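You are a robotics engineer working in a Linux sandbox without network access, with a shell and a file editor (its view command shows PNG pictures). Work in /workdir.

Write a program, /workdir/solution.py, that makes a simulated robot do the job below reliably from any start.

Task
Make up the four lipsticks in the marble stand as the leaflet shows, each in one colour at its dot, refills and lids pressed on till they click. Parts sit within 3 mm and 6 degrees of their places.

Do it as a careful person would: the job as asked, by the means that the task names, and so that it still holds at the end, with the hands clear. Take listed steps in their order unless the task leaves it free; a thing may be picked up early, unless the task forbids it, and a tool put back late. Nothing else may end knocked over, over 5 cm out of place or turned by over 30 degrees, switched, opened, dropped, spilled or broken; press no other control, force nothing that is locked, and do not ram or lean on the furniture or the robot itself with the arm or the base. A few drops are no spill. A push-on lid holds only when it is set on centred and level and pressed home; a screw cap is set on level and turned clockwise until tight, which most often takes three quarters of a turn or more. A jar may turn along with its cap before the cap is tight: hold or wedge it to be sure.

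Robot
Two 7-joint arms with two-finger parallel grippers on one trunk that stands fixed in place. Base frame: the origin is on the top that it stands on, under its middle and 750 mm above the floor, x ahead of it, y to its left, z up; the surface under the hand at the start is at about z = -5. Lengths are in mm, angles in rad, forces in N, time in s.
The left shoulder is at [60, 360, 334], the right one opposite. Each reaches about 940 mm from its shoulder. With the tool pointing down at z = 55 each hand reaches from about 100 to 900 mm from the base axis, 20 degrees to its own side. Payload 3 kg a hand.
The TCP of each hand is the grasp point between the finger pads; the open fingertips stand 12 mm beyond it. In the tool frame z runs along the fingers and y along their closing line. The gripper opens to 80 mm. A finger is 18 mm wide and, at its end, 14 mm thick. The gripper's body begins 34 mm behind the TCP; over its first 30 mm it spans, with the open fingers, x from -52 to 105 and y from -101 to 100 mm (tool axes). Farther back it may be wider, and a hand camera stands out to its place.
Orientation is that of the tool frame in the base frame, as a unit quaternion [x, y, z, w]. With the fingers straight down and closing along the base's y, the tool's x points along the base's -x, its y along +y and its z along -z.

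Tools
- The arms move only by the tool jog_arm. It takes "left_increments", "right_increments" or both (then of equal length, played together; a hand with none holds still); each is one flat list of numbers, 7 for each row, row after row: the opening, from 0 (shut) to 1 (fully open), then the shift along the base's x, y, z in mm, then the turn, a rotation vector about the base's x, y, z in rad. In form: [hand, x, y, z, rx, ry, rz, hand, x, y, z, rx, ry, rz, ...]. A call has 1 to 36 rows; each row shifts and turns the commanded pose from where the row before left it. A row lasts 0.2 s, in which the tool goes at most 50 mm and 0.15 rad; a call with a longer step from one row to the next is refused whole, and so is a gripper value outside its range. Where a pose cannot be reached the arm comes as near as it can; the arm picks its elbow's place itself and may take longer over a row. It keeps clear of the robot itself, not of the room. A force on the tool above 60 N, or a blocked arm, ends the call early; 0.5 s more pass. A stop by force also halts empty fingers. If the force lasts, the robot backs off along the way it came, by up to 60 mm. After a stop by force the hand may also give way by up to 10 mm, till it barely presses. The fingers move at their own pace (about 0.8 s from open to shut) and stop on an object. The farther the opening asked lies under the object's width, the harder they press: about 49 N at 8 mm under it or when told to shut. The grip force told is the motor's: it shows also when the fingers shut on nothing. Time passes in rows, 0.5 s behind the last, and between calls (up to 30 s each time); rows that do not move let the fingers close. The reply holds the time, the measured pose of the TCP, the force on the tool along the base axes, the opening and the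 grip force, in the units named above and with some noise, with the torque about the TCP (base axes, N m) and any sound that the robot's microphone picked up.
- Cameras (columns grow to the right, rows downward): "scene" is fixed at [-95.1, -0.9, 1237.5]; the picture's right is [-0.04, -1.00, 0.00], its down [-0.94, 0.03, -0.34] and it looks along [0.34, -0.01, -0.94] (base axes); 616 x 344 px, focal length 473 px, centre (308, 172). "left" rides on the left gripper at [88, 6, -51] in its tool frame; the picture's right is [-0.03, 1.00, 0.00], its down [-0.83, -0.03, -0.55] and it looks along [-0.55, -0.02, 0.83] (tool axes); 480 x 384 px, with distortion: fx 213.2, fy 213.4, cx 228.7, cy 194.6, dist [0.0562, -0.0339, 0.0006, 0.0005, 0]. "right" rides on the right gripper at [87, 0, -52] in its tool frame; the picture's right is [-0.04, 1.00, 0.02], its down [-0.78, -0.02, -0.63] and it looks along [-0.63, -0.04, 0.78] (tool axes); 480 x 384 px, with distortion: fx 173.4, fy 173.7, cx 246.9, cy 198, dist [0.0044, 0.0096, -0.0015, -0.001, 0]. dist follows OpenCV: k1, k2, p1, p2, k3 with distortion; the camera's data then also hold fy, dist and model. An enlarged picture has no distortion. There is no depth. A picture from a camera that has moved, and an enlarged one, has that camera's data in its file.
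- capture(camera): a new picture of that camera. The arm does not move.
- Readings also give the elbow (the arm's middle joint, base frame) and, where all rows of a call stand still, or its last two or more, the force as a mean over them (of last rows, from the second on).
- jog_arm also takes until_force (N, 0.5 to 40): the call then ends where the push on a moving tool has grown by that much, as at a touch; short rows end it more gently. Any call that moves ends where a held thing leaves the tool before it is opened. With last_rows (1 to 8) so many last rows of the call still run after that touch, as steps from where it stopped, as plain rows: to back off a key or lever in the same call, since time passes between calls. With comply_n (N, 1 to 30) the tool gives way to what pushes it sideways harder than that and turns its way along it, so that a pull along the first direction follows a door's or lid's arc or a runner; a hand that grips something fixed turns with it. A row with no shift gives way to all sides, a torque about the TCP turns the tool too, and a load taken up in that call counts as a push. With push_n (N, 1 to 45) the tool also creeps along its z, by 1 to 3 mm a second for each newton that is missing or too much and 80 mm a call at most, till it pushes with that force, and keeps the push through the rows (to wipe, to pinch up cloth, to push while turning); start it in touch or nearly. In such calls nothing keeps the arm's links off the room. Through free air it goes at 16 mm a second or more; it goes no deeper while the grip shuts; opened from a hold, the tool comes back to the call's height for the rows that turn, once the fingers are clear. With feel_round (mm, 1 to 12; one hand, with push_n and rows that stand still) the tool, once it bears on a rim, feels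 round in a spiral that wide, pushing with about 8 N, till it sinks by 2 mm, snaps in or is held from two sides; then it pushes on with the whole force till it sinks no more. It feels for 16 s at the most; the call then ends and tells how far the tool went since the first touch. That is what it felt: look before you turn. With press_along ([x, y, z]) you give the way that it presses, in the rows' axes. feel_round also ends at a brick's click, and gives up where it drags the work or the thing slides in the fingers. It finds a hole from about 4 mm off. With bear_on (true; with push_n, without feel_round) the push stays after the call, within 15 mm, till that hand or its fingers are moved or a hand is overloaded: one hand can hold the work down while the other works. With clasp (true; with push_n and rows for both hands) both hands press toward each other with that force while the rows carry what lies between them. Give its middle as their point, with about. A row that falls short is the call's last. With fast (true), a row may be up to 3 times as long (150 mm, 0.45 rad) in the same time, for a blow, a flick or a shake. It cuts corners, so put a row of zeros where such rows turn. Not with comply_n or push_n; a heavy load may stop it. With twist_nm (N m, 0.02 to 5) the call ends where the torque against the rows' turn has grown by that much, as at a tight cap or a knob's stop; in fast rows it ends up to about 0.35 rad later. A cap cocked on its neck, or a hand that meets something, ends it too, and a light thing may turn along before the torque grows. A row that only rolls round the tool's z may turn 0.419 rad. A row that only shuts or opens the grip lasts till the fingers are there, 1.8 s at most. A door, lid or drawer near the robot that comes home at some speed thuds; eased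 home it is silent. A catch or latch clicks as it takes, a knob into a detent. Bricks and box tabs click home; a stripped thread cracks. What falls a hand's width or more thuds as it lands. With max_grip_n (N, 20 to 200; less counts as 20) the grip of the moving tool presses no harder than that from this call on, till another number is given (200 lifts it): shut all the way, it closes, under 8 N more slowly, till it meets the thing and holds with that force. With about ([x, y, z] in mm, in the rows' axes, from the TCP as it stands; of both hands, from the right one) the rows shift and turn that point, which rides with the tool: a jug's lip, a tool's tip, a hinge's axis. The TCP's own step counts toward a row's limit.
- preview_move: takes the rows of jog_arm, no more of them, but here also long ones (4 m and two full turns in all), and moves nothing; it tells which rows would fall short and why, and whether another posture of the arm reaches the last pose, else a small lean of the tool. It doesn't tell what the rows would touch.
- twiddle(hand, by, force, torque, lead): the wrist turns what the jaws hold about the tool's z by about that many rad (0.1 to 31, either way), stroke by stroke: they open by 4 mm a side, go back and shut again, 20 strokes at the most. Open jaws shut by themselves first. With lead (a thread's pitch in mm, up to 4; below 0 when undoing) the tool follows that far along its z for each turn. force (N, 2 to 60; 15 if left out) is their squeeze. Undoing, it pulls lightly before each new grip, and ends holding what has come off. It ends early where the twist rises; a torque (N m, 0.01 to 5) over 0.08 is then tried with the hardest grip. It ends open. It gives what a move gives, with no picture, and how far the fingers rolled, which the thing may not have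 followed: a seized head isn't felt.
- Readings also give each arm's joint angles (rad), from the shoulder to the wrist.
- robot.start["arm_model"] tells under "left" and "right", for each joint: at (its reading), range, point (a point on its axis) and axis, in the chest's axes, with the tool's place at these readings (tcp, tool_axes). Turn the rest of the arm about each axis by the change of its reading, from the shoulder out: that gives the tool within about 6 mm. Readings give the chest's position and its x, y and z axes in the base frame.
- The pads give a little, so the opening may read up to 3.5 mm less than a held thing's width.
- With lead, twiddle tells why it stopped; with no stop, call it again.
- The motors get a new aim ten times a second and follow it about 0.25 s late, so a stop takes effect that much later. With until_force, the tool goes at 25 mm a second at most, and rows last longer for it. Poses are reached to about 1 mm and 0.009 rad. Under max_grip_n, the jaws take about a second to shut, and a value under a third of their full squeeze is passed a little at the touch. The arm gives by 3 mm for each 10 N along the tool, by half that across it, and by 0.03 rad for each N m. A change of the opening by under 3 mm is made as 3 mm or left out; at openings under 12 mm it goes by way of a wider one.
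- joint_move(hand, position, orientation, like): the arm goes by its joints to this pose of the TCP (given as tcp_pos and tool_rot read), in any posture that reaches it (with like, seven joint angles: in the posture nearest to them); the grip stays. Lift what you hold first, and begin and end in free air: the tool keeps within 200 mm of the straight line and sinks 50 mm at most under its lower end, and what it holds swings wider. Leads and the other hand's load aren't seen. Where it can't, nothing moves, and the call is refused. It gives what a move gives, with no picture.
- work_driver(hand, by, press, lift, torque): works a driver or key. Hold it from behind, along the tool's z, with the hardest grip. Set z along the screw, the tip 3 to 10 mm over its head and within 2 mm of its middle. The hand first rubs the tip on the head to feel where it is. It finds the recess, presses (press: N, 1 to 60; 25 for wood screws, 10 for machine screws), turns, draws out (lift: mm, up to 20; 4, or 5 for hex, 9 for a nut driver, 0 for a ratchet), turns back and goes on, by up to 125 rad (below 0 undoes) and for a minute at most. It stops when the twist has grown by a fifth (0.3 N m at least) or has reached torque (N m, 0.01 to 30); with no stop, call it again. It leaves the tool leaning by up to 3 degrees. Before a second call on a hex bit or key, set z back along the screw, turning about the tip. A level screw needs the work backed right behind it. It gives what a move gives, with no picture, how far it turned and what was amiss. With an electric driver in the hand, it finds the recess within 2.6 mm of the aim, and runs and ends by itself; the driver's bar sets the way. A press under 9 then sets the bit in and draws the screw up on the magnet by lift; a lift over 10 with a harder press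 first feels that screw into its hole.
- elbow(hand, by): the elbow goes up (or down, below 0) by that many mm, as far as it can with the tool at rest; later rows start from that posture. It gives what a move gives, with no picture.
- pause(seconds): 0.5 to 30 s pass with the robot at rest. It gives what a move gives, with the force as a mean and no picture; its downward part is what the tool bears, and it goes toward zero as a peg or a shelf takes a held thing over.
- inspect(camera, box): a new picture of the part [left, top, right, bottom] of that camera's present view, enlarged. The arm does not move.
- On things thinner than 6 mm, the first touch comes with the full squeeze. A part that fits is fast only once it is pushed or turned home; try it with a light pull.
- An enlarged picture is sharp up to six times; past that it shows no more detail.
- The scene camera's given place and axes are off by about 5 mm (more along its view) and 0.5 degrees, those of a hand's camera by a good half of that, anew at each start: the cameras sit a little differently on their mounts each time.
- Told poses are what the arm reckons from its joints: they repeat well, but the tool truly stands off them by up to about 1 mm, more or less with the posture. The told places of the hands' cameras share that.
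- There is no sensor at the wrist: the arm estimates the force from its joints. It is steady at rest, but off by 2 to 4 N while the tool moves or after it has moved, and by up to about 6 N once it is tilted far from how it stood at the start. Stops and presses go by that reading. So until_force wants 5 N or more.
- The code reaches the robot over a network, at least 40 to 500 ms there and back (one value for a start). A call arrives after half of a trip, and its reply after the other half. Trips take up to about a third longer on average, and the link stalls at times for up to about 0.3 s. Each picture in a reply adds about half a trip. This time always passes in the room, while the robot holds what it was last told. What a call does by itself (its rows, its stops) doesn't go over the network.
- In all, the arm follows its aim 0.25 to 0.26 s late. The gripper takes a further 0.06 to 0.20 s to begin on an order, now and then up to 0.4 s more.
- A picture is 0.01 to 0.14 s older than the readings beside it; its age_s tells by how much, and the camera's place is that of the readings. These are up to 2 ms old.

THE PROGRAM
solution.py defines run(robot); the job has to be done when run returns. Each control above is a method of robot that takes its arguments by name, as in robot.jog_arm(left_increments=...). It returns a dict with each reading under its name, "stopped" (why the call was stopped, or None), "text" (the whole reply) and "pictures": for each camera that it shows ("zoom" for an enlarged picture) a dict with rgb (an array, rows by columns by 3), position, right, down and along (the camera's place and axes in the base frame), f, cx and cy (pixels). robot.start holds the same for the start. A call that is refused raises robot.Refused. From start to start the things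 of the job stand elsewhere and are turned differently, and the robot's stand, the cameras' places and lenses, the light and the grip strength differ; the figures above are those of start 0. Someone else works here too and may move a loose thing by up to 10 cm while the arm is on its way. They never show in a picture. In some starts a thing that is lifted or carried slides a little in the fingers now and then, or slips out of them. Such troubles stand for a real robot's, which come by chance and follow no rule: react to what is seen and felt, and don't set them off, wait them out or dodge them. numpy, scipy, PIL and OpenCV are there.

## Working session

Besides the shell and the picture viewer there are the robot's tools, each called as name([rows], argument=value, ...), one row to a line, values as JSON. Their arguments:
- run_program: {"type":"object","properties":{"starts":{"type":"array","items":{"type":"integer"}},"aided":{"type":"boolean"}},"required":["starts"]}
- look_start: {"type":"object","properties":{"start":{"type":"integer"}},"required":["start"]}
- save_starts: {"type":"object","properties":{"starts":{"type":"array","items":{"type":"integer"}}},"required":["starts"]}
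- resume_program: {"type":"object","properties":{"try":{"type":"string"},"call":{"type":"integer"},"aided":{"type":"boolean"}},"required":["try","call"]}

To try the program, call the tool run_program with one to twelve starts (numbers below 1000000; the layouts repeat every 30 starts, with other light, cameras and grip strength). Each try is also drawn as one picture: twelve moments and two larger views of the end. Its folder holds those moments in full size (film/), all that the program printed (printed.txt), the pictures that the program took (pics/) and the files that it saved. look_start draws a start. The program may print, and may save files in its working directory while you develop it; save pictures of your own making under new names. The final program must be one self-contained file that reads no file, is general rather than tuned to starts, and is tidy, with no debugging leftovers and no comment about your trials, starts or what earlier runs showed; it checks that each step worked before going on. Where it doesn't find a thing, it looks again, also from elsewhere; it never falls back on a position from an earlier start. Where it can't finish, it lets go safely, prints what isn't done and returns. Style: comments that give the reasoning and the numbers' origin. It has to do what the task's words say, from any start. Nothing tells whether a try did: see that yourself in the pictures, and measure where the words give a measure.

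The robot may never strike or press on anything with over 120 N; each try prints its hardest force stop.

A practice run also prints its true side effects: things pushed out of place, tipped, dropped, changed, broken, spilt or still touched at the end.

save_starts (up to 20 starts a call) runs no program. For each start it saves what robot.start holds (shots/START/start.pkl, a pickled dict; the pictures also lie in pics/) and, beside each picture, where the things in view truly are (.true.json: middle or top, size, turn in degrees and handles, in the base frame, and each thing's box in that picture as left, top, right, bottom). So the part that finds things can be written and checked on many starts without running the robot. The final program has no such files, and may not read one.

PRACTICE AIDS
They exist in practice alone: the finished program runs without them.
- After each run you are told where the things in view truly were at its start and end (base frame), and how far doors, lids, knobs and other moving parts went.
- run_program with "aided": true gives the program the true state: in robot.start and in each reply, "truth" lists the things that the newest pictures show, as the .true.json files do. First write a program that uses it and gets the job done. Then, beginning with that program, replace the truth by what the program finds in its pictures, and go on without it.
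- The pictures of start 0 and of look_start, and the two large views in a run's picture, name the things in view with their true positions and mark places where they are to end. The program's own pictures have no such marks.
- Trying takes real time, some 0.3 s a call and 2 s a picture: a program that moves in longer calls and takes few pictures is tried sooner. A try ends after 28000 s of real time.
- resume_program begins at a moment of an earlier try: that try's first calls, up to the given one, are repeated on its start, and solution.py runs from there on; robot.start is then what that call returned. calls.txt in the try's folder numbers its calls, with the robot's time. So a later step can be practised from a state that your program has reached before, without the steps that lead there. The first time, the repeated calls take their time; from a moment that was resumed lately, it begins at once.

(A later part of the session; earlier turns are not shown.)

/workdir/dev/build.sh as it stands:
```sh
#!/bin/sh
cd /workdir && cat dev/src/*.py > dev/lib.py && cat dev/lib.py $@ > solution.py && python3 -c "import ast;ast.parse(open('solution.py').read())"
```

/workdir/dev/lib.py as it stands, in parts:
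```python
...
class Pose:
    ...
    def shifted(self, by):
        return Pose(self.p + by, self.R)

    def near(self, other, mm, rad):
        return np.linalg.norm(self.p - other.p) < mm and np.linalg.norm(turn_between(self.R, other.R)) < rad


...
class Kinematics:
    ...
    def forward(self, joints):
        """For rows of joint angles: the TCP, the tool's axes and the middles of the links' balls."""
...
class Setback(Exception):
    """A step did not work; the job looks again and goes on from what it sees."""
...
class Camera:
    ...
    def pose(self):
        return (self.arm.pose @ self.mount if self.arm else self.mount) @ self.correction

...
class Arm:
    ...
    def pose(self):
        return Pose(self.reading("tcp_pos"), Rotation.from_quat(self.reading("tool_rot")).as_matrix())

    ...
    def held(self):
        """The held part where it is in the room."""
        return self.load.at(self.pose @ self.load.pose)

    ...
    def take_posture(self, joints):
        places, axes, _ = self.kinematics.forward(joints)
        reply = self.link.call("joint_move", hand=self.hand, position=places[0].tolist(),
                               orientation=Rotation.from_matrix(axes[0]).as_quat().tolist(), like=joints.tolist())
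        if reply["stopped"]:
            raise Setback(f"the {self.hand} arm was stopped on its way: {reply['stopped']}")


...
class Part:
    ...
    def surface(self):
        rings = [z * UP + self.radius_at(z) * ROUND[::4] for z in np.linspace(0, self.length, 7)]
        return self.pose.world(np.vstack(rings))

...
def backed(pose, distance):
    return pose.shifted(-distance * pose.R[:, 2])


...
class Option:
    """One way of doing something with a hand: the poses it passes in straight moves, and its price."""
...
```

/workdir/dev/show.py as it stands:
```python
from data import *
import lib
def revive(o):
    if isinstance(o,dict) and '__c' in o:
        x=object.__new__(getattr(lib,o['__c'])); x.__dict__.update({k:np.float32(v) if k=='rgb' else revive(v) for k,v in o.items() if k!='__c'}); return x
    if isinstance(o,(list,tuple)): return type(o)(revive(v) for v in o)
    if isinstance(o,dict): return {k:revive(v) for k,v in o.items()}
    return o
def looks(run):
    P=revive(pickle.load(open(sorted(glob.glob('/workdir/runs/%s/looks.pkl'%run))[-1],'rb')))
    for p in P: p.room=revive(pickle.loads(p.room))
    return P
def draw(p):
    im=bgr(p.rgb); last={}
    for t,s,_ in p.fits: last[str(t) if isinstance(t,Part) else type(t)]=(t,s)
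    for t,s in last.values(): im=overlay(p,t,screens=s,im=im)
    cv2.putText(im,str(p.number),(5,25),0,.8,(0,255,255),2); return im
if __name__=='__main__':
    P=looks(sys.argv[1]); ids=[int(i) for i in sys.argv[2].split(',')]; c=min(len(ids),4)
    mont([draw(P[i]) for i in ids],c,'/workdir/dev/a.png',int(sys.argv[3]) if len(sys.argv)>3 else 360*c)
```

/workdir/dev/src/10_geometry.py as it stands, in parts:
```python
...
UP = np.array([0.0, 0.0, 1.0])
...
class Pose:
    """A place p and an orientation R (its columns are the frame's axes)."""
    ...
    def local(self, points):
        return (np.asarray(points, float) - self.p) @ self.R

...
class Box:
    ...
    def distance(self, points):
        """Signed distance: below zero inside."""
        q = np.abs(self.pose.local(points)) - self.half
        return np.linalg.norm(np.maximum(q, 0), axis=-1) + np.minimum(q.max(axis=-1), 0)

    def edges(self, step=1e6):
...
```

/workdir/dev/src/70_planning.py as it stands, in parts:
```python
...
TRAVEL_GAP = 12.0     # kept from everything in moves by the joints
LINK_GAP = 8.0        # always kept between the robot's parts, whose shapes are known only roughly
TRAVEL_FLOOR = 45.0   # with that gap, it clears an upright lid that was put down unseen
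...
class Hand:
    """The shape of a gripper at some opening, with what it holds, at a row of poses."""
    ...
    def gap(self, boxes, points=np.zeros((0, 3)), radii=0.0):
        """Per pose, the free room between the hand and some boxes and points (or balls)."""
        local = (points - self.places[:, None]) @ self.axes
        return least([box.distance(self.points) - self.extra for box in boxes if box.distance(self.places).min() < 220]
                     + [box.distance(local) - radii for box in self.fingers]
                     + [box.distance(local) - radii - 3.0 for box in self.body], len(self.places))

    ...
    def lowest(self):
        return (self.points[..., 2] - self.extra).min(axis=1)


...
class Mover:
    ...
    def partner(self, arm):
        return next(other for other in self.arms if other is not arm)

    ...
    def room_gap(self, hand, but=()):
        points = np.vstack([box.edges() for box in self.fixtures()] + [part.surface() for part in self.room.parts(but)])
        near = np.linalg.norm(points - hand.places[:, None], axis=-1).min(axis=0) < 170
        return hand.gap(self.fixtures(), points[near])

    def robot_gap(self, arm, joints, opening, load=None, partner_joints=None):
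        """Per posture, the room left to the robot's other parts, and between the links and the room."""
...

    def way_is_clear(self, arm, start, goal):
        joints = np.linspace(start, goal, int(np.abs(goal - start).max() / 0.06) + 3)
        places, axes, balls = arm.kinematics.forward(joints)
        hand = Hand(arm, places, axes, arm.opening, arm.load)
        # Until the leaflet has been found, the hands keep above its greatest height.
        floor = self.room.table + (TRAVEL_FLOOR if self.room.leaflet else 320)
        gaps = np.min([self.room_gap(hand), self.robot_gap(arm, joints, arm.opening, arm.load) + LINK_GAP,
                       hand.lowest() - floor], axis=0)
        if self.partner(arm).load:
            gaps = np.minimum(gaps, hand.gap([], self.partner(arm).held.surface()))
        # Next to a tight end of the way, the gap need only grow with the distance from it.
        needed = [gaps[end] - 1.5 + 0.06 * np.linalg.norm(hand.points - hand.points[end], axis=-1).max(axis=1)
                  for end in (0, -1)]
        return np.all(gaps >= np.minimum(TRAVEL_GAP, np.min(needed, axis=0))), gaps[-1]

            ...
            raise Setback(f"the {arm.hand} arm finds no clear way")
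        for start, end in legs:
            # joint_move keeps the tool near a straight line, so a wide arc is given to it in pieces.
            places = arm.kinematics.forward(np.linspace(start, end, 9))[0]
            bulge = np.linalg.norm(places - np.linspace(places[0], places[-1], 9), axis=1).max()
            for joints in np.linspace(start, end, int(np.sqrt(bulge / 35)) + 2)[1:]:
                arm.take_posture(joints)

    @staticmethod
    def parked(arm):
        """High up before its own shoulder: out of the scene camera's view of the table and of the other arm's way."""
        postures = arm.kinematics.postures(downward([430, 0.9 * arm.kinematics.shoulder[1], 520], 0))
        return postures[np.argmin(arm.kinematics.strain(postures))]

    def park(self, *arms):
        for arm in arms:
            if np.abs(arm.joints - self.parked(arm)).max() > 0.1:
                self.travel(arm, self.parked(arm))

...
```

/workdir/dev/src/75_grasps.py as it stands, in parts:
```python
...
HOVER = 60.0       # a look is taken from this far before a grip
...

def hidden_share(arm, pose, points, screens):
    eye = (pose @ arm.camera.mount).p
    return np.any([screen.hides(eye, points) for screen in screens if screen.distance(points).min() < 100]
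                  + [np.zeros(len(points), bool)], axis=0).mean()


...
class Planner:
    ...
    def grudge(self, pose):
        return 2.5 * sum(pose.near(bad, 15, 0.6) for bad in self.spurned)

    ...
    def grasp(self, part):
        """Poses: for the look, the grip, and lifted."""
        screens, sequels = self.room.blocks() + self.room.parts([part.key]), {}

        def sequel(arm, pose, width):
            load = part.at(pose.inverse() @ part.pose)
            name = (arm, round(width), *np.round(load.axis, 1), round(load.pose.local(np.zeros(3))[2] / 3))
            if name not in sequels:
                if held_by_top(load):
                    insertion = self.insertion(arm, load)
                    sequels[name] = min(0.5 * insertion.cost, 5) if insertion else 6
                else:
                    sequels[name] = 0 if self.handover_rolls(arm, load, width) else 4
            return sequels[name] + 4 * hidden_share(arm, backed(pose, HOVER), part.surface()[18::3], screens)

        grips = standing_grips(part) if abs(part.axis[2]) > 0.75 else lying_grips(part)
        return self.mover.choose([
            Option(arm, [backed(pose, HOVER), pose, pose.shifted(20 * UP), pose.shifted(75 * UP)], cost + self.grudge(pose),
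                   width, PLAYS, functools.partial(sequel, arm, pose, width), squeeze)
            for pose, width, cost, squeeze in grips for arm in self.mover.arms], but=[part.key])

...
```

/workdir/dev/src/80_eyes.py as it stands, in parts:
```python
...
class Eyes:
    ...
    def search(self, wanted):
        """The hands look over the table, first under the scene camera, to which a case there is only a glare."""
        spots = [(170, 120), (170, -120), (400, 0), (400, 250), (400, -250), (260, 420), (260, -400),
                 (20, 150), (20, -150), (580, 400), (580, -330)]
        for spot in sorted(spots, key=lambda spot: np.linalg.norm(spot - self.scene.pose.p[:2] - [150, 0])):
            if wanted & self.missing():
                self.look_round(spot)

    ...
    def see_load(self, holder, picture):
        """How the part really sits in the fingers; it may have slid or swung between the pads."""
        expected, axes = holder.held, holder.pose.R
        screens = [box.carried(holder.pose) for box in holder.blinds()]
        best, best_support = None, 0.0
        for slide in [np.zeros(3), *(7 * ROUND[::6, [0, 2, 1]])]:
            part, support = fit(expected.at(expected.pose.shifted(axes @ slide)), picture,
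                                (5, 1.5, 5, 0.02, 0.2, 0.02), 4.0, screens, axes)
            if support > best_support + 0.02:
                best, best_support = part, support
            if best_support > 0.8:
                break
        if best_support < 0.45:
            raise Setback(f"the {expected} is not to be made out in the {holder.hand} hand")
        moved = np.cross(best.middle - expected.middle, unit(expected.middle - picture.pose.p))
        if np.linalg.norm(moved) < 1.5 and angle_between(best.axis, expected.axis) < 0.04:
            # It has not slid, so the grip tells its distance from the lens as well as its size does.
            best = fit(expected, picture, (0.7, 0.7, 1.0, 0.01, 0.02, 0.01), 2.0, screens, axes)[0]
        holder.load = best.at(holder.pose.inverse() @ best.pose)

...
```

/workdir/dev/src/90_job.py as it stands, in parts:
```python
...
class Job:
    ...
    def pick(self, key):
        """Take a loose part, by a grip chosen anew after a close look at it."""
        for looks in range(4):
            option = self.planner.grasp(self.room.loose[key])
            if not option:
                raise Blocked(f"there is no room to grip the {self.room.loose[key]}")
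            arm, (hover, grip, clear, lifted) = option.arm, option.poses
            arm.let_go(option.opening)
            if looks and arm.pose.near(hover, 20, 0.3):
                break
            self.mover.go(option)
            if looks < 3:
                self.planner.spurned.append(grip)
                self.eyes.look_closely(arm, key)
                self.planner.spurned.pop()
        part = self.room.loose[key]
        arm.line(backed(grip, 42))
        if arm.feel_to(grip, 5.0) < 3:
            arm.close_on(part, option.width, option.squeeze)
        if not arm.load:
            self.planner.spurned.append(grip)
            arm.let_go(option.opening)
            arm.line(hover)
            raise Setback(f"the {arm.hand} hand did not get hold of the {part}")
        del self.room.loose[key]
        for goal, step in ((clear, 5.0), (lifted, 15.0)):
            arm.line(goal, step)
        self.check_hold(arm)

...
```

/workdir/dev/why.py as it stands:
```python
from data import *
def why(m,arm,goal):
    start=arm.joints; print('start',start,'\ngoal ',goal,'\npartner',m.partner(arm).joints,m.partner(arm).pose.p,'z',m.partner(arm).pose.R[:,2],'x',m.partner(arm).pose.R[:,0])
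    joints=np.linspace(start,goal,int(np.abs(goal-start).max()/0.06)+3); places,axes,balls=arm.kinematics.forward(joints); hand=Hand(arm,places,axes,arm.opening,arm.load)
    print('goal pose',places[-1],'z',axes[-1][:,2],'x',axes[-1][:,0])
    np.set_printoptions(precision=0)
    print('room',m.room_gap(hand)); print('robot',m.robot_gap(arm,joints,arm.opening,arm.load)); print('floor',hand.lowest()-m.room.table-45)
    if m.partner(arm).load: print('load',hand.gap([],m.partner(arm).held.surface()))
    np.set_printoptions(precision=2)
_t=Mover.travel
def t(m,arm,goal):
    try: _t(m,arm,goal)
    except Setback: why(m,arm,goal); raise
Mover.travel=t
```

```bash
cd /workdir/dev && python3 - <<'EOF'
s=open('src/70_planning.py').read()
old=s[s.index("    def way_is_clear"):s.index("    @staticmethod\n    def parked")]
new='''    def is_clear(self, arm, way, tight):
        """Whether the arm can pass through a list of postures. It may have little room at those in tight."""
        def gaps_at(joints):
            hand = Hand(arm, *arm.kinematics.forward(joints)[:2], arm.opening, arm.load)
            # Until the leaflet has been found, the hands keep above its greatest height.
            floor = self.room.table + (TRAVEL_FLOOR if self.room.leaflet else 320)
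            gaps = [self.room_gap(hand), self.robot_gap(arm, joints, arm.opening, arm.load) + LINK_GAP / 2, hand.lowest() - floor]
            if self.partner(arm).load:
                gaps.append(hand.gap([], self.partner(arm).held.surface()))
            return np.min(gaps, axis=0), hand.points

        for start, end in zip(way, way[1:]):
            gaps, points = gaps_at(np.vstack([tight, np.linspace(start, end, int(np.abs(end - start).max() / 0.06) + 3)]))
            # Next to a tight posture, the gap need only grow with the distance from it.
            needed = [gaps[k] - 1.5 + 0.04 * np.linalg.norm(points - points[k], axis=-1).max(axis=1) for k in range(len(tight))]
            if np.any(gaps < np.minimum(TRAVEL_GAP, np.min(needed, axis=0))):
                return False
        return True

    def raised(self, arm, joints, lift):
        places, axes, _ = arm.kinematics.forward(joints)
        postures = arm.kinematics.postures(Pose(places[0] + lift * UP, axes[0]))
        return min(postures, key=lambda posture: np.linalg.norm(posture - joints), default=joints)

    def find_way(self, arm, goal):
        """Straight or over the things if that is clear; else ways grow from both ends until two meet."""
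        ends = [arm.joints, goal]
        if self.is_clear(arm, ends, ends):
            return ends
        for lift in (50, 130):
            above = [self.raised(arm, joints, lift) for joints in ends]
            for detour in (above[1:], above[:1], above):
                if self.is_clear(arm, [arm.joints, *detour, goal], ends):
                    return [arm.joints, *detour, goal]
        trees = [[[joints]] for joints in ends]
        for attempt in range(600):
            side = attempt % 2
            aim = self.chance.dirichlet((1, 1, 1)) @ [*ends, self.parked(arm)] + self.chance.normal(0, 0.3 + attempt / 600, 7)
            aim = np.clip(aim, arm.kinematics.low + 0.1, arm.kinematics.high - 0.1)
            way = min(trees[side], key=lambda way: np.linalg.norm(way[-1] - aim))
            way = [*way, way[-1] + (aim - way[-1]) * min(1, 0.6 / np.linalg.norm(aim - way[-1]))]
            if self.is_clear(arm, way[-2:], ends):
                trees[side].append(way)
                rest = min(trees[1 - side], key=lambda rest: np.linalg.norm(rest[-1] - way[-1]))
                if self.is_clear(arm, [way[-1], rest[-1]], ends):
                    return rest + way[::-1] if side else way + rest[::-1]
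        raise Setback(f"the {arm.hand} arm finds no clear way")

    def travel(self, arm, goal):
        way = self.find_way(arm, goal)
        for start, end in zip(way, way[1:]):
            # joint_move keeps the tool near a straight line, so a wide arc is given to it in pieces.
            places = arm.kinematics.forward(np.linspace(start, end, 9))[0]
            bulge = np.linalg.norm(places - np.linspace(places[0], places[-1], 9), axis=1).max()
            for joints in np.linspace(start, end, int(np.sqrt(bulge / 35)) + 2)[1:]:
                if np.abs(joints - arm.joints).max() > 0.004:
                    arm.take_posture(joints)

'''
s=s.replace(old,new)
s=s.replace("    @staticmethod\n    def parked(arm):","    @staticmethod\n    @functools.lru_cache(maxsize=None)\n    def parked(arm):")
open('src/70_planning.py','w').write(s)
s=open('src/10_geometry.py').read()
s=s.replace('''        q = np.abs(self.pose.local(points)) - self.half
        return np.linalg.norm(np.maximum(q, 0), axis=-1) + np.minimum(q.max(axis=-1), 0)
''','''        x, y, z = np.moveaxis(np.abs(self.pose.local(points)) - self.half, -1, 0)
        outside = np.sqrt(np.maximum(x, 0) ** 2 + np.maximum(y, 0) ** 2 + np.maximum(z, 0) ** 2)
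        return outside + np.minimum(np.maximum(np.maximum(x, y), z), 0)
''')
open('src/10_geometry.py','w').write(s)
EOF
(timeout 550 python3 mock.py 3 9 18 19 2 2>&1 | grep -v '^ *[~^]*$'| cut -c1-400 | tail -22) > /tmp/a.txt & sleep 2; (timeout 550 python3 mock.py 22 23 24 25 2>&1 | grep -v '^ *[~^]*$'| cut -c1-400 | tail -22); wait; cat /tmp/a.txt
```

```text
22 c1L0.3/0.1 c2R0.5/0.6 c3L0.3/0.1 c0R1.0/1.5 r3R1.5h145/0.2 r2R2.0h136/0.2 r0R14.2E>down r0R0.9h144/0.3 NOGRASP orange refill l3L0.1h143/0.3 l0R0.2h143/0.3 l2L10.8>down l2R0.2h143/0.2 l1L0.3/0.3 moves 146 34s
23 c3R0.5/0.5 c0R0.3/0.2 c1R0.3/0.3 c2R0.2/0.2 r2R3.8h150/0.4 r0L0.2/0.4 r1L0.2/0.4 r3L0.2/0.2 l1L1.9h142/0.3 l0L0.2h139/0.2 l3L1.4h142/0.7 l2L0.3h139/0.3 moves 108 15s
24 c2R0.7/0.3 c1R0.7/1.1 c3R1.5/0.3 c0R1.3/2.4 r1L1.3h225/1.3 r2R0.3/0.4 r3R0.2/0.2 r0R14.1E>down r0R0.1h142/0.3 l1L1.0h140/1.2 l0L0.2h151/2.5 l2L8.9>down l2L0.2h151/0.4 l3L2.0h142/0.3 moves 140 41s
25 c1R0.3/0.0 c3R1.0/0.1 c2R0.2/0.2 c0L0.3/0.1 r2L0.7h139/0.2 r1L0.2h150/0.2 r3R0.2/0.2 r0L0.3/0.2 l1R2.8h141/0.3 l2L0.2h148/0.2 l0L0.2h148/0.2 l3L0.4h148/0.2 moves 122 13s
3 c1R0.3/0.0 c3R0.2/0.2 c0R0.3/0.2 r0R0.0h145/1.5 r1R1.1h138/0.8 r2R0.3h145/0.4 r3L0.2/0.3 l3R1.2h148/0.3 l2R0.8h153/0.4 l0L0.2h153/0.2 l1L7.1h143/0.2 moves 133 13s
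9 c1R0.3/0.1 c3L0.6/0.1 c0R1.8/0.2 r3R14.1E>down r3R0.1h153/0.2 r1L14.1E>down r1L0.1h142/0.2 NOGRASP red refill l1L0.3h144/0.2 l2L0.2h151/0.2 l0R1.3h144/1.1 l3L1.5h144/0.3 moves 111 20s
18 c2R0.3/0.1 c1R0.2/0.2 c0R0.3/0.3 c3L0.3/0.2 r2L0.2h136/0.2 r1L11.1>down r1L0.1h147/0.2 r3R14.0E>down r3R1.1h138/0.2 NOGRASP red refill l2L0.1h145/0.2 l0L0.3h145/0.2 l3L1.1h145/0.4 l1L0.3/0.2 moves 131 17s
19 c3L0.3/0.1 c2R0.3/0.1 c1R0.2/0.2 c0R0.3/0.3 r0R0.2/0.2 r2R0.3/0.3 r3L0.3/0.1 r1L14.7E>down r1L0.6h146/0.2 l2L0.7h137/0.2 l3L0.3h137/0.5 l0L0.2h137/0.2 l1L14.2E>down l1L0.6h137/0.2 moves 125 21s
2 c1R0.3/0.1 r2R0.1h155/0.2 r3L0.1/0.1 r0L14.9E>down r0R1.2h143/0.9 r1R16.8E>down r1R0.2h143/0.3 l1L1.9h148/0.3 l2L0.2h152/0.2 l3L0.3h152/0.4 l0L0.3h145/0.2 moves 124 18s
```

```bash
cd /workdir && dev/build.sh dev/dbg.py && wc -l solution.py
```

```text
2007 solution.py
```

run_program(starts=[0])

```text
start 0: the program ran to its end; ended at 713 s after 390 calls; force stops 0; side effects: none; picture: runs/014_start0/film.png
truly, at the start (base frame, mm): lipstick stand middle [320.0, -38.0, 6.0], turned -69.0 degrees; lipstick case middle [354.0, 224.0, 12.0], turned -46.0 degrees; lipstick case middle [416.0, 150.0, 12.0], turned 28.0 degrees; lipstick case middle [310.0, 134.0, 12.0], turned 16.0 degrees; lipstick case middle [352.0, -266.0, 12.0], turned 116.0 degrees; lipstick refill middle [423.0, -17.0, 28.0], turned -28.0 degrees; lipstick lid middle [496.0, 242.0, 6.0], turned 39.0 degrees; lipstick refill middle [471.0, -130.0, 3.0], turned -4.0 degrees; lipstick lid middle [428.0, -193.0, 6.0], turned -85.0 degrees; lipstick refill middle [423.0, 207.0, 3.0], turned 86.0 degrees; lipstick lid middle [247.0, -169.0, 6.0], turned 52.0 degrees; lipstick refill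 middle [423.0, 31.0, 28.0], turned -125.0 degrees; lipstick lid middle [286.0, -307.0, 6.0], turned 98.0 degrees; leaflet middle [620.0, -41.0, 119.0], turned -90.0 degrees; refill rack middle [423.0, 7.0, 5.0], turned -90.0 degrees
truly, at the end (base frame, mm): lipstick stand middle [320.0, -38.0, 6.0], turned -70.0 degrees; lipstick case middle [302.0, 31.0, 20.0], turned 30.0 degrees; lipstick case middle [319.0, -14.0, 20.0], turned -108.0 degrees; lipstick case middle [335.0, -57.0, 20.0], turned -74.0 degrees; lipstick case middle [351.0, -102.0, 20.0], turned -63.0 degrees; lipstick refill middle [302.0, 31.0, 48.0], turned 2.0 degrees; lipstick lid middle [302.0, 31.0, 59.0], turned -158.0 degrees; lipstick refill middle [319.0, -14.0, 48.0], turned 104.0 degrees; lipstick lid middle [319.0, -14.0, 59.0], turned -149.0 degrees; lipstick refill middle [335.0, -57.0, 48.0], turned -167.0 degrees; lipstick lid middle [335.0, -57.0, 59.0], turned 164.0 degrees; lipstick refill middle [351.0, -102.0, 48.0], turned 160.0 degrees; lipstick lid middle [351.0, -102.0, 59.0], turned -120.0 degrees
Setback: the orange refill has shifted in the left hand.
All four lipsticks are made up.
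```

View /workdir/runs/014_start0/film.png

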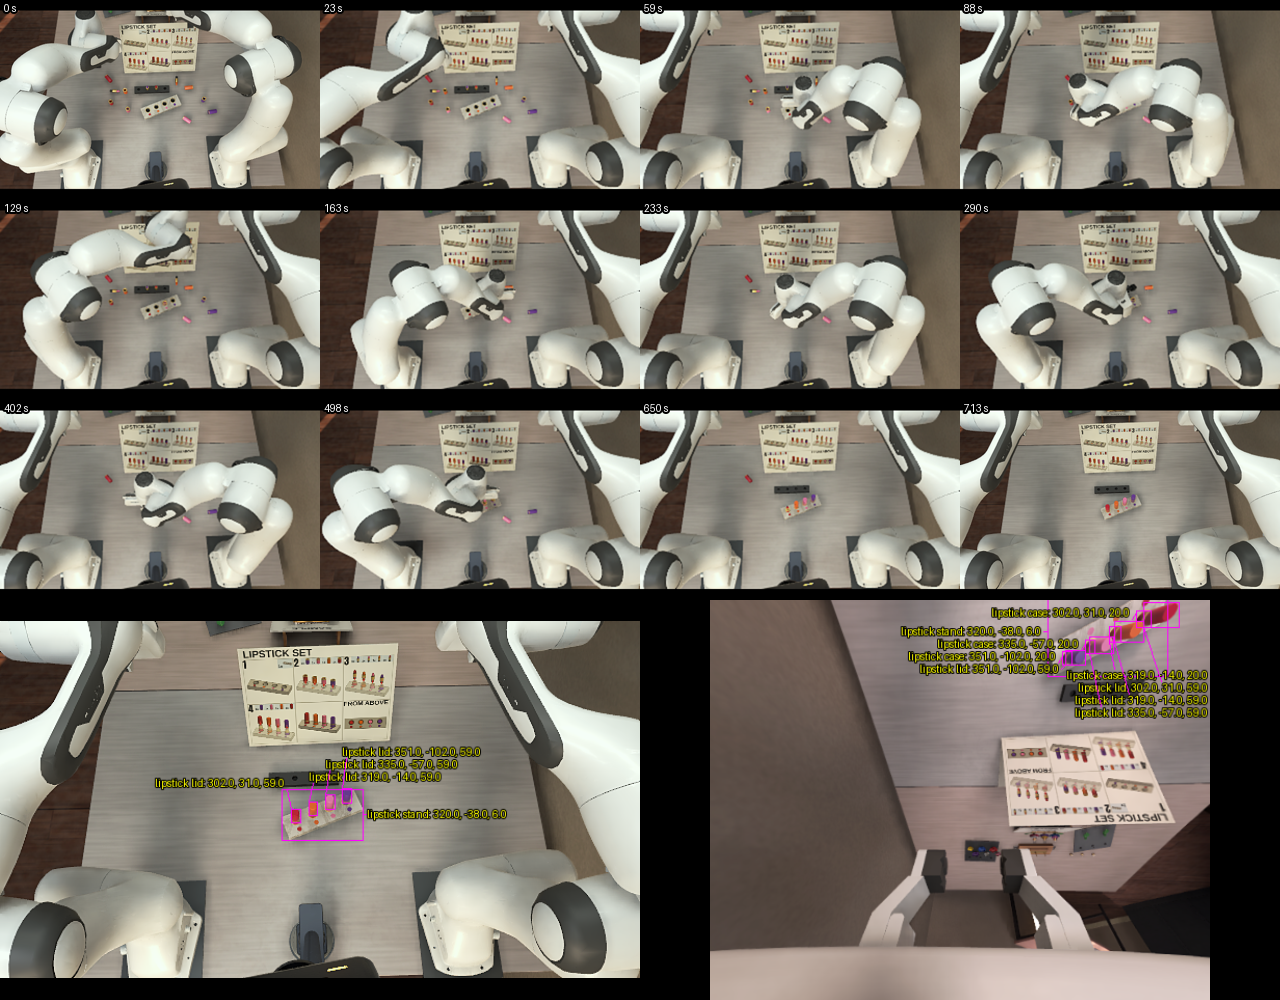

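```bash
cd /workdir; wc runs/014_start0/log.txt; grep -v ' joi ' runs/014_start0/log.txt | grep -v 'plan ' | sed -n '30,140p' | cut -c1-170
```

```text
  626  8839 41579 runs/014_start0/log.txt
   #49 94s jog r [311.  134.1  87. ] F [ 1.1  1.1 -0.7] o 36.1  
   #50 96s jog r [310.4 134.6  69.1] F [ 1.5  0.7 -0.4] o 36.1  
   #51 98s jog r [309.9 135.   26.9] F [1.  0.8 0.8] o 36.1  
   #52 100s jog r [310.  134.9  27.1] F [1. 1. 1.] o 20.7  
   #53 101s jog r [310.  134.9  27.1] F [1.  1.  0.9] o 20.7  
   #54 103s jog r [309.7 134.7  47.1] F [ 0.8  0.4 -0.9] o 20.7  
   #55 105s jog r [310.3 134.3 102.2] F [ 0.7  0.4 -0.4] o 20.7  
INSERT right
 see_seat right
  fit pic18 pink case sup 0.96 d [-1.3 -0.9  0.4] rot [-0.   0.4  0. ]
  fit pic18 pink case sup 0.99 d [-0.2 -0.7 -0.4] rot [ 0.   0.2 -0. ]
  fit pic18 Stand sup 1.00 d [ 0.6 -0.2  0.1] rot [0. 0. 0.]
   #58 110s jog r [335.5 -57.6  60.3] F [ 0.1  0.5 -0.5] o 20.7  
   #59 111s jog r [335.4 -57.8  51.6] F [0.  0.8 0.1] o 20.7  
   #60 114s jog r [335.4 -57.6  34.7] F [ 0.3  0.4 -0.2] o 20.7  stopped in row 9 (right hand): the force on the tool changed by as muc
   #61 116s jog r [335.4 -57.7  34.7] F [ 0.2  0.3 -0.4] o 31.7  
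   #62 118s jog r [335.3 -58.6  94.5] F [-0.2  0.3 -0.8] o 31.7  
 sits_home right ('case', 2)
  fit pic19 Stand sup 0.98 d [-0.4  0.2 -0. ] rot [0. 0. 0.]
  fit pic19 pink case sup 0.98 d [-0.1  0.1 -1. ] rot [-0.2 -0.  -0. ]
PICK ('case', 3)
   #64 121s jog l [430.2 324.4 520.3] F [0.2 0.9 0.1] o 35.4  
 look_closely left ('case', 3)
 note_parts 
     purple case [ 352 -267   12] [0. 0. 1.]
  fit pic20 purple case sup 0.98 d [-0. -0. -0.] rot [-0.1  0.   0. ]
   #71 133s jog l [ 352.7 -266.7   87. ] F [-1.7  1.1 -0.1] o 35.4  
 look_closely left ('case', 3)
 note_parts 
     purple case [ 352 -266   12] [0. 0. 1.]
  fit pic21 purple case sup 0.88 d [-0.2 -0.  -0. ] rot [-0.1  0.3  0. ]
   #74 139s jog l [ 352.2 -266.8   87. ] F [-0.2  1.3 -0.1] o 35.4  
   #75 141s jog l [ 352.  -265.7   69.5] F [-0.3  0.7  0.7] o 35.4  
   #76 143s jog l [ 352.1 -266.1   27.3] F [-0.1  0.9  0.5] o 35.4  
   #77 145s jog l [ 352.1 -265.9   27.3] F [-0.9  0.3  1. ] o 20.5  
   #78 146s jog l [ 352.1 -265.9   27.3] F [-0.9  0.3  0.9] o 20.5  
   #79 148s jog l [ 350.9 -265.8   46.7] F [-0.6  1.7  0.8] o 20.5  
   #80 150s jog l [ 351.4 -266.9  102.5] F [ 0.   0.8 -1. ] o 20.5  
INSERT left
 see_seat left
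  fit pic22 purple case sup 0.95 d [-0.8  0.3  0.7] rot [-0.   0.2 -0. ]
  fit pic22 purple case sup 0.96 d [-0.1  0.3  0.1] rot [-0.  -0.1 -0. ]
  fit pic22 Stand sup 0.93 d [-0.2  0.2  0.1] rot [-0. -0. -0.]
   #83 157s jog l [ 351.1 -101.4   59.8] F [0.9 0.3 0.2] o 20.5  
   #84 158s jog l [ 351.5 -101.8   53.7] F [-0.5  0.5 -0.1] o 20.5  
   #85 161s jog l [ 352.2 -101.8   35. ] F [0.1 1.6 1.9] o 20.5  stopped in row 9 (left hand): the force on the tool changed by as much
   #86 163s jog l [ 351.8 -101.7   34.8] F [0.3 1.  1. ] o 31.5  
   #87 165s jog l [ 351.2 -102.3   95.2] F [-0.8  0.9 -1.7] o 31.5  
 sits_home left ('case', 3)
  fit pic23 Stand sup 0.87 d [-0.3 -0.2  0. ] rot [ 0.  -0.  -0.1]
  fit pic23 purple case sup 0.89 d [-0.  -0.  -1.1] rot [0. 0. 0.]
PICK ('case', 1)
   #89 168s jog r [ 430.  -324.1  520.2] F [1.1 1.  0.7] o 35.9  
 look_closely right ('case', 1)
 note_parts 
     orange case [416 150  12] [0. 0. 1.]
  fit pic24 orange case sup 0.93 d [ 0.1  0.  -0. ] rot [ 0.  -0.1  0. ]
   #95 178s jog r [417.5 150.4  87.1] F [-0.8  0.2 -0.2] o 35.9  
 look_closely right ('case', 1)
 note_parts 
     red case [355 224  12] [0. 0. 1.]; orange case [416 150  12] [0. 0. 1.]
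  fit pic25 orange case sup 0.92 d [-0.2 -0.  -0. ] rot [-0.   0.3  0. ]
   #98 187s jog r [415.4 149.9  86.9] F [ 1.2  0.2 -0.2] o 35.9  
   #99 188s jog r [416.5 149.3  69.6] F [0.7 0.7 0.7] o 35.9  
   #100 190s jog r [415.5 151.   26.8] F [-0.1  1.  -0.2] o 35.9  
   #101 192s jog r [415.3 150.9  26.8] F [-0.2  1.1 -0.1] o 20.5  
   #102 193s jog r [415.3 150.9  26.8] F [-0.1  1.1 -0.1] o 20.5  
   #103 195s jog r [415.4 149.6  47.6] F [-0.2  1.8 -0.9] o 20.5  
   #104 197s jog r [414.8 149.6 102.7] F [ 0.5 -0.4  0.7] o 20.5  
INSERT right
 see_seat right
  fit pic26 orange case sup 1.00 d [-1.4 -0.4  0.8] rot [-0.   0.5  0. ]
  fit pic26 orange case sup 0.92 d [-0.1 -0.3 -0.2] rot [-0.  -0.1 -0. ]
  fit pic26 Stand sup 0.96 d [ 0.6 -0.1  0.1] rot [ 0.  0. -0.]
   #107 203s jog r [319.  -13.9  58.7] F [-0.4  1.1 -0.6] o 20.5  
   #108 205s jog r [319.  -12.8  53.1] F [-0.2  1.  -0.9] o 20.5  
   #109 208s jog r [319.7 -13.5  34.2] F [0.6 0.8 0.5] o 20.5  stopped in row 9 (right hand): the force on the tool changed by as muc
   #110 209s jog r [319.7 -13.5  34.1] F [0.7 1.  0.5] o 31.3  
   #111 211s jog r [319.  -14.2  94. ] F [ 0.8  1.3 -1.8] o 31.3  
 sits_home right ('case', 1)
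  fit pic27 Stand sup 0.91 d [-0.5 -0.   0. ] rot [ 0.  0. -0.]
  fit pic27 orange case sup 0.90 d [ 0.4 -0.1 -0.6] rot [-0.   0.3  0. ]
PICK ('case', 0)
   #113 214s jog r [319.2 -14.   93.9] F [ 0.9  1.4 -1.6] o 35.2  
 look_closely right ('case', 0)
 note_parts 
     red case [354 223  12] [0. 0. 1.]; pink refill [422 206   4] [-0.1 -1.   0. ]
  fit pic28 red case sup 0.83 d [ 0.1 -0.  -0. ] rot [ 0.2 -0.3  0. ]
   #116 220s jog r [354.4 224.4  87.5] F [-0.5  0.3  0.3] o 35.2  
   #117 221s jog r [353.8 222.8  69.5] F [ 2.   0.5 -0.1] o 35.2  
   #118 223s jog r [354.9 223.8  26.3] F [ 0.2  0.9 -0.3] o 35.2  
   #119 225s jog r [354.9 223.8  26.6] F [ 0.2  1.  -0.2] o 20.7  
   #120 226s jog r [354.9 223.8  26.6] F [ 0.2  1.1 -0.2] o 20.7  
   #121 228s jog r [354.6 223.3  46.8] F [ 0.4  0.  -0.8] o 20.7  
   #122 230s jog r [354.1 223.1 101.9] F [-0.4  0.4 -1.2] o 20.7  
INSERT right
 see_seat right
  fit pic29 red case sup 1.00 d [-1.3 -0.4  0.9] rot [ 0.   0.3 -0. ]
  fit pic29 red case sup 1.00 d [-0.1 -0.4 -0.1] rot [ 0.  -0.1  0. ]
  fit pic29 Stand sup 0.95 d [ 0.2 -0.1 -0.1] rot [-0.  0. -0.]
   #125 235s jog r [302.4  31.6  59. ] F [ 1.1  0.8 -0.6] o 20.7  
   #126 237s jog r [303.2  30.2  51.8] F [ 0.5  0.9 -0.6] o 20.7  
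   #127 240s jog r [302.8  31.5  34.2] F [ 0.2 -0.3  0.4] o 20.7  stopped in row 9 (right hand): the force on the tool changed by as muc
   #128 241s jog r [302.8  31.5  34.1] F [0.3 0.  0. ] o 31.7  
   #129 243s jog r [302.6  31.2  93.9] F [ 0.1  1.2 -0.3] o 31.7  
 sits_home right ('case', 0)
  fit pic30 Stand sup 0.88 d [-0.  -0.1  0. ] rot [0.  0.  0.1]
  fit pic30 red case sup 0.92 d [-0.1  0.4 -0.3] rot [-0.1  0.2  0. ]
PICK ('refill', 1)
   #131 246s jog r [302.5  31.2  93.9] F [ 0.   1.2 -0.2] o 26.7  
 look_closely right ('refill', 1)
```

```bash
cd /workdir && grep -v ' joi ' runs/014_start0/log.txt | grep -v 'plan ' | sed -n '150,190p;245,300p' | cut -c1-150
```

```text
   #140 261s jog r [ 496.7 -132.5   87.4] F [ 0.8 -0.1 -0.1] o 11.3  
HAND_OVER right
   #141 262s jog l [429.4 324.3 520.1] F [ 0.9  0.5 -0.2] o 31.5  
  fit pic32 orange refill sup 0.95 d [-0.   0.3 -0.9] rot [-0.   0.1  0.2]
  fit pic32 orange refill sup 0.95 d [ 0.2  0.3 -0.6] rot [-0.  -0.1  0.1]
   #146 273s jog l [459.8 -27.5 166.8] F [-0.7  0.8 -0.6] o 31.5  
   #147 275s jog l [459.7 -66.4 147.6] F [-1.4 -0.6 -1.1] o 31.5  
   #148 277s jog l [459.7 -66.2 147.7] F [-1.1 -0.6 -1.4] o 15.4  
   #149 278s jog l [459.7 -66.2 147.7] F [-1.1 -0.7 -0.9] o 15.4  
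   #150 280s jog r [459.5 -97.8 140.8] F [2.9 0.  0.4] o 25.3  
   #151 281s jog r [ 460.1 -122.7  171.8] F [ 2.5 -0.4  0.1] o 25.3  
INSERT left
 see_seat left
  fit pic33 orange refill sup 0.78 d [-0.2  0.4  0.3] rot [ 0.  -0.4 -0. ]
  fit pic33 orange refill sup 0.82 d [-5.   0.6 -0.8] rot [ 0.2 -3.5  0. ]
  fit pic33 Stand sup 0.92 d [-0.8  0.3  0. ] rot [0.  0.  0.1]
  fit pic33 orange case sup 0.91 d [ 0.5 -0.4 -0. ] rot [0. 0. 0.]
RECOVER the orange refill has shifted in the left hand
   #157 292s jog l [318.9 -14.1 115.9] F [ 0.1  1.1 -1.6] o 15.4  
INSERT left
 see_seat left
  fit pic34 orange refill sup 0.95 d [-1.1 -0.1  0.6] rot [0.1 0.6 0. ]
  fit pic34 orange refill sup 0.92 d [-0.2  0.   0.1] rot [ 0.  -0.2  0. ]
  fit pic34 Stand sup 0.88 d [0.4 0.2 0.1] rot [ 0.  0. -0.]
  fit pic34 orange case sup 0.88 d [ 0.4 -0.4  0. ] rot [0. 0. 0.]
   #160 296s jog l [318.7 -11.9  78.8] F [-0.1  1.1  1.7] o 15.4  
   #161 298s jog l [319.5 -11.8  70.5] F [ 0.1  0.6 -1.3] o 15.4  
   #162 301s jog l [319.  -12.1  54. ] F [-1.2  2.1 -1. ] o 15.4  stopped in row 9 (left hand): the force on the tool changed by as much heard: snap
PRESS left  
   #163 302s jog l [319.  -12.1  54.1] F [-1.5  2.4 -1.2] o 15.4  
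   #164 304s jog l [319.  -11.9  54.1] F [-0.7  1.6 -0.3] o 26.5  
   #165 306s jog l [319.3 -11.8 114.8] F [ 0.8  1.6 -1.4] o 26.5  
 sits_home left ('refill', 1)
  fit pic35 Stand sup 1.00 d [-0.1 -0.2 -0.1] rot [-0. -0. -0.]
  fit pic35 orange refill sup 0.67 d [ 0.  -0.  -0.2] rot [ 0.  -0.1 -0. ]
PICK ('refill', 2)
   #167 308s jog l [319.3 -11.8 114.6] F [ 0.8  1.7 -1.3] o 26.5  
 look_closely left ('refill', 2)
 note_parts 
     pink refill [423 207   4] [-0.1 -1.   0. ]
  fit pic36 pink refill sup 0.94 d [-0.1 -0.1 -0. ] rot [-0.1  0.  -0.1]
   #213 390s jog r [302.1  30.7  72.5] F [ 0.5 -0.2  0.7] o 15.4  
   #214 393s jog r [302.4  31.   54. ] F [ 0.3 -0.7  0.7] o 15.4  stopped in row 9 (right hand): the force on the tool changed by as muc heard: snap
PRESS right  
   #215 395s jog r [302.4  31.1  54.1] F [ 0.1 -0.8  0.3] o 15.4  
   #216 396s jog r [302.4  31.1  54. ] F [ 0.2 -0.2 -0.3] o 26.5  
   #217 398s jog r [301.3  31.6 113.7] F [ 0.1  0.5 -0.6] o 26.5  
 sits_home right ('refill', 0)
  fit pic42 Stand sup 0.83 d [ 0.2  0.4 -0.1] rot [-0.  -0.   0.1]
  fit pic42 red refill sup 0.70 d [ 0.   0.4 -0.5] rot [ 0. -0.  0.]
PICK ('refill', 3)
   #219 402s jog l [429.8 324.4 519.9] F [-0.1  0.4 -1.5] o 30.1  
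 look_closely left ('refill', 3)
  fit pic43 Rack sup 1.00 d [-0.3  0.5  0. ] rot [0. 0. 0.]
 note_parts 
     purple refill [423  30  28] [0. 0. 1.]
  fit pic43 purple refill sup 0.96 d [ 0.  0. -0.] rot [ 0. -0.  0.]
   #225 413s jog l [423.2  30.1  93.2] F [-0.8  1.   0.1] o 30.1  
 look_closely left ('refill', 3)
  fit pic44 Rack sup 0.98 d [-1.2 -0.   0. ] rot [0.  0.  0.1]
 note_parts 
     purple refill [423  30  28] [0. 0. 1.]
  fit pic44 purple refill sup 0.90 d [ 0.1 -0.   0. ] rot [-0.  -0.1  0. ]
   #228 420s jog l [423.   30.4  92.6] F [-0.6  2.1 -1.4] o 30.1  
   #229 421s jog l [422.5  30.1  75.6] F [-0.6  0.4  1.7] o 30.1  
   #230 424s jog l [422.7  30.   33. ] F [-0.3  1.8  0.4] o 30.1  
   #231 425s jog l [422.6  30.2  32.7] F [-0.3  1.2 -0.2] o 15.4  
   #232 426s jog l [422.6  30.2  32.7] F [-0.4  0.7  0. ] o 15.4  
   #233 428s jog l [421.8  30.1  53.5] F [ 0.   0.2 -1. ] o 15.4  
   #234 430s jog l [423.3  30.9 108.8] F [ 0.   2.5 -1. ] o 15.4  
INSERT left
 see_seat left
  fit pic45 purple refill sup 0.91 d [ 0.2 -0.1 -0.2] rot [ 0.4 -0.1  0. ]
  fit pic45 purple refill sup 0.91 d [ 0.  -0.1 -0.1] rot [ 0.2  0.1 -0. ]
  fit pic45 Stand sup 0.82 d [-0.6  0.3  0. ] rot [0. 0. 0.]
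  fit pic45 purple case sup 0.78 d [-0.4 -0.2 -0. ] rot [0. 0. 0.]
   #237 434s jog l [ 351.6 -101.9   79.7] F [ 0.8  1.4 -1.4] o 15.4  
   #238 436s jog l [ 350.7 -101.8   71.8] F [0.1 2.1 0. ] o 15.4  
   #239 439s jog l [ 351.3 -101.6   53.4] F [-0.5  1.3  1.9] o 15.4  stopped in row 9 (left hand): the force on the tool changed by as much heard: sna
PRESS left  
   #240 440s jog l [ 350.8 -101.6   53.6] F [1.9 1.2 0.6] o 15.4  
   #241 442s jog l [ 350.7 -101.7   53.6] F [-0.7  1.1  0.4] o 26.5  
   #242 444s jog l [ 349.9 -101.4  113. ] F [-0.8  0.7  0.4] o 26.5  
 sits_home left ('refill', 3)
  fit pic46 Stand sup 1.00 d [-0.4  0.2  0.1] rot [ 0.   0.  -0.2]
  fit pic46 purple refill sup 0.75 d [-0.4 -0.1 -0.5] rot [ 0.1 -0.1  0. ]
PICK ('lid', 1)
   #244 447s jog r [ 429.9 -323.9  519.5] F [0.5 0.6 0.5] o 35.4  
 look_closely right ('lid', 1)
 note_parts 
     orange lid [ 428 -194    6] [-0.1  1.   0. ]
  fit pic47 orange lid sup 0.92 d [-0. -0.  0.] rot [-0.2 -0.   0. ]
   #250 460s jog r [ 428.1 -207.6   70.3] F [ 0.7  0.7 -0.6] o 35.4  
   #251 461s jog r [ 428.6 -208.5   52.7] F [ 0.3  0.9 -1.3] o 35.4  
   #252 464s jog r [ 429.7 -208.2   10.8] F [-0.1  0.7 -1.4] o 35.4  
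   #253 465s jog r [ 429.7 -208.3   10.7] F [-0.1  0.7 -1.3] o 20.7  
   #254 466s jog r [ 429.7 -208.3   10.7] F [-0.1  0.7 -1.4] o 20.5  
```

```bash
cd /workdir/dev && python3 show.py 014_start0 33,34,35,49 1600; grep -v ' joi ' ../runs/014_start0/log.txt | grep -v 'plan ' | sed -n '300,330p' | cut -c1-150;  grep -A6 see_seat ../runs/014_start0/log.txt | grep -E 'lid|refill' | tail -14
```

```text
   #254 466s jog r [ 429.7 -208.3   10.7] F [-0.1  0.7 -1.4] o 20.5  
   #255 468s jog r [ 428.9 -208.4   30.3] F [-0.1  0.  -2. ] o 20.5  
   #256 470s jog r [ 428.5 -207.5   85.3] F [ 1.   0.1 -2.1] o 20.5  
HAND_OVER right
   #257 472s jog l [430.  323.8 519.9] F [ 0.   2.5 -0.9] o 35.4  
  fit pic48 orange lid sup 0.97 d [ 0.4  0.3 -0.6] rot [-0.   0.6 -0.1]
  fit pic48 orange lid sup 0.96 d [ 0.3  0.3 -0.7] rot [-0.   0.4 -0.1]
   #262 481s jog l [484.9 -24.3 171.5] F [ 0.  -1.5 -0.3] o 35.4  
   #263 484s jog l [467.  -57.6 153.4] F [-1.6  0.  -0.9] o 35.4  
   #264 485s jog l [466.6 -57.5 153.4] F [-1.8 -0.2 -0.7] o 21.4  
   #265 487s jog l [466.7 -57.5 153.4] F [-0.9  0.9 -0.9] o 21.4  
   #266 488s jog r [453.  -83.5 143.1] F [ 1.7  0.7 -0.7] o 30.4  
   #267 490s jog r [444.1 -98.7 179. ] F [ 1.5  0.2 -0.8] o 30.4  
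INSERT left
 see_seat left
  fit pic49 orange lid sup 0.92 d [ 0.1 -0.1 -0.5] rot [-0.   0.9  0. ]
  fit pic49 orange lid sup 0.91 d [ 0.1 -0.1 -0.4] rot [ 0.   0.2 -0. ]
  fit pic49 Stand sup 0.78 d [ 0.1  0.  -0.2] rot [ 0.   0.  -0.1]
  fit pic49 orange refill sup 0.72 d [-0.1  0.1  0. ] rot [0. 0. 0.]
   #273 500s jog l [318.  -13.5 124.5] F [ 0.6  1.3 -0.7] o 21.4  
   #274 501s jog l [318.  -13.1 117.7] F [ 0.   2.4 -0.4] o 21.4  
   #275 506s jog l [318.  -12.9  75.9] F [-1.7  0.1 -0.5] o 21.4  stopped in row 19 (left hand): the force on the tool changed by as muc heard: snap
PRESS left  
   #276 508s jog l [318.1 -13.   76.1] F [-1.8  0.  -0.6] o 21.4  
   #277 509s jog l [318.1 -13.   76.1] F [-1.8  0.3 -0.6] o 31.5  
   #278 511s jog l [317.  -12.8 136.2] F [-1.1  1.  -1. ] o 31.5  
 sits_home left ('lid', 1)
  fit pic50 Stand sup 0.87 d [0.2 0.  0. ] rot [-0.  0.  0.]
  fit pic50 orange lid sup 0.78 d [ 0.1 -0.   0.3] rot [ 0.2  0.1 -0. ]
PICK ('lid', 2)
   #280 513s jog l [317.1 -13.  136.2] F [-0.7  1.1 -1.1] o 35.4  
  fit pic49 orange lid sup 0.92 d [ 0.1 -0.1 -0.5] rot [-0.   0.9  0. ]
  fit pic49 orange lid sup 0.91 d [ 0.1 -0.1 -0.4] rot [ 0.   0.2 -0. ]
  fit pic49 orange refill sup 0.72 d [-0.1  0.1  0. ] rot [0. 0. 0.]
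  fit pic53 pink lid sup 0.79 d [-0.1 -0.1  0.6] rot [-0.1  0.8  0. ]
  fit pic53 pink lid sup 0.81 d [-5.   0.  -0.8] rot [-0. -3. -0.]
  fit pic53 pink lid sup 0.75 d [-2.8 -0.1 -3.8] rot [ 0.1 -7.   0. ]
  fit pic53 pink lid sup 0.80 d [ 2.2 -0.  -4.6] rot [ 0.   2.9 -0. ]
  fit pic53 pink lid sup 0.80 d [ 5.8 -0.1  1.3] rot [-0.   3.1  0. ]
  fit pic53 pink lid sup 0.79 d [ 3.6 -0.1  6.4] rot [-0.2  1.1  0. ]
  fit pic57 purple lid sup 0.93 d [-0.3 -0.5 -0.4] rot [ 0.3 -0.8  0. ]
  fit pic57 purple lid sup 0.89 d [-0.3 -0.5 -0.4] rot [ 0.1 -0.2  0. ]
  fit pic57 purple refill sup 0.66 d [-0.6 -0.4  0. ] rot [0. 0. 0.]
  fit pic61 red lid sup 0.88 d [-0.6 -0.5  0.4] rot [ 0.2  2.8 -0. ]
  fit pic61 red refill sup 0.62 d [-0.2  0.4  0. ] rot [0. 0. 0.]
```

View /workdir/dev/a.png

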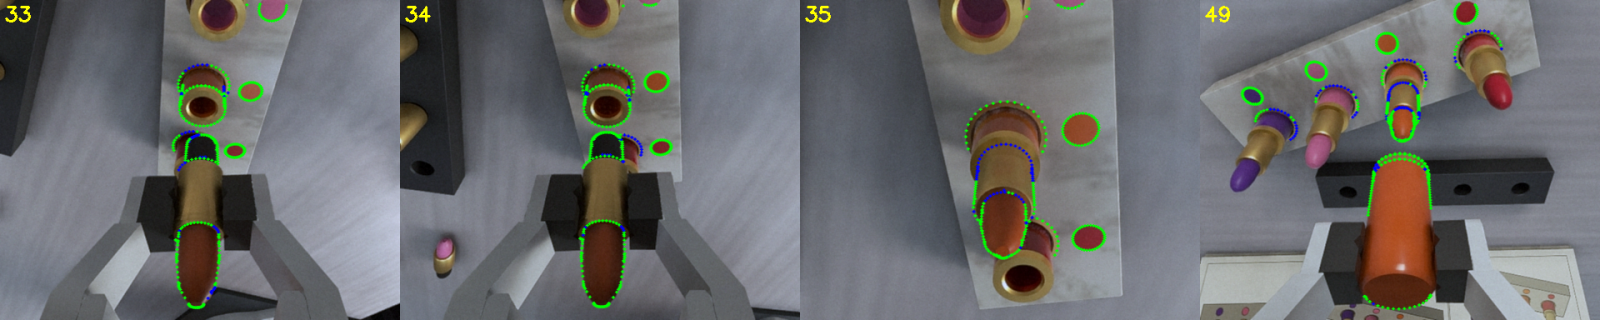

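```bash
cd /workdir/dev && python3 - <<'EOF'
s=open('src/80_eyes.py').read()
s=s.replace("if support > best_support + 0.02:","if support > best_support + 0.1:")
open('src/80_eyes.py','w').write(s)
s=open('src/75_grasps.py').read()
s=s.replace('''            Option(arm, [backed(pose, HOVER), pose, pose.shifted(20 * UP), pose.shifted(75 * UP)], cost + self.grudge(pose),
''','''            Option(arm, [backed(pose, HOVER), pose, pose.shifted(20 * UP), pose.shifted(75 * UP)],
                   cost + self.grudge(pose) - is_before(arm, pose),
''')
s=s.replace('''def hidden_share(''','''def is_before(arm, grip):
    return arm.pose.near(backed(grip, HOVER), 20, 0.2)


def hidden_share(''')
open('src/75_grasps.py','w').write(s)
s=open('src/90_job.py').read()
s=s.replace("if looks and arm.pose.near(hover, 20, 0.3):","if looks and is_before(arm, grip):")
open('src/90_job.py','w').write(s)
EOF
cat > sum.py <<'EOF'
import sys,glob,re
for f in sorted(sum([glob.glob('/workdir/runs/%s*/log.txt'%a) for a in sys.argv[1:]],[])):
    L=open(f).read().splitlines(); print('==',f.split('/')[-2],len(L))
    for i,l in enumerate(L):
        m=re.search(r'dq ([\d.]+)',l); F=re.search(r'F \[([^\]]*)\]',l)
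        if re.match('RECOVER|PUT_DOWN|MAKE_ROOM|Traceback| survey| look_round',l) or 'REFUSED' in l or (m and float(m[1])>.08) or ('heard' in l and 'snap' not in l) or ('stopped' in l and 'changed by as' not in l) or 'reach' in l or 'short' in l or (F and max(abs(float(v)) for v in F[1].split()[:2])>9): print(i+1,l[:190])
EOF
./build.sh dev/dbg.py
```

```text
(no output)
```

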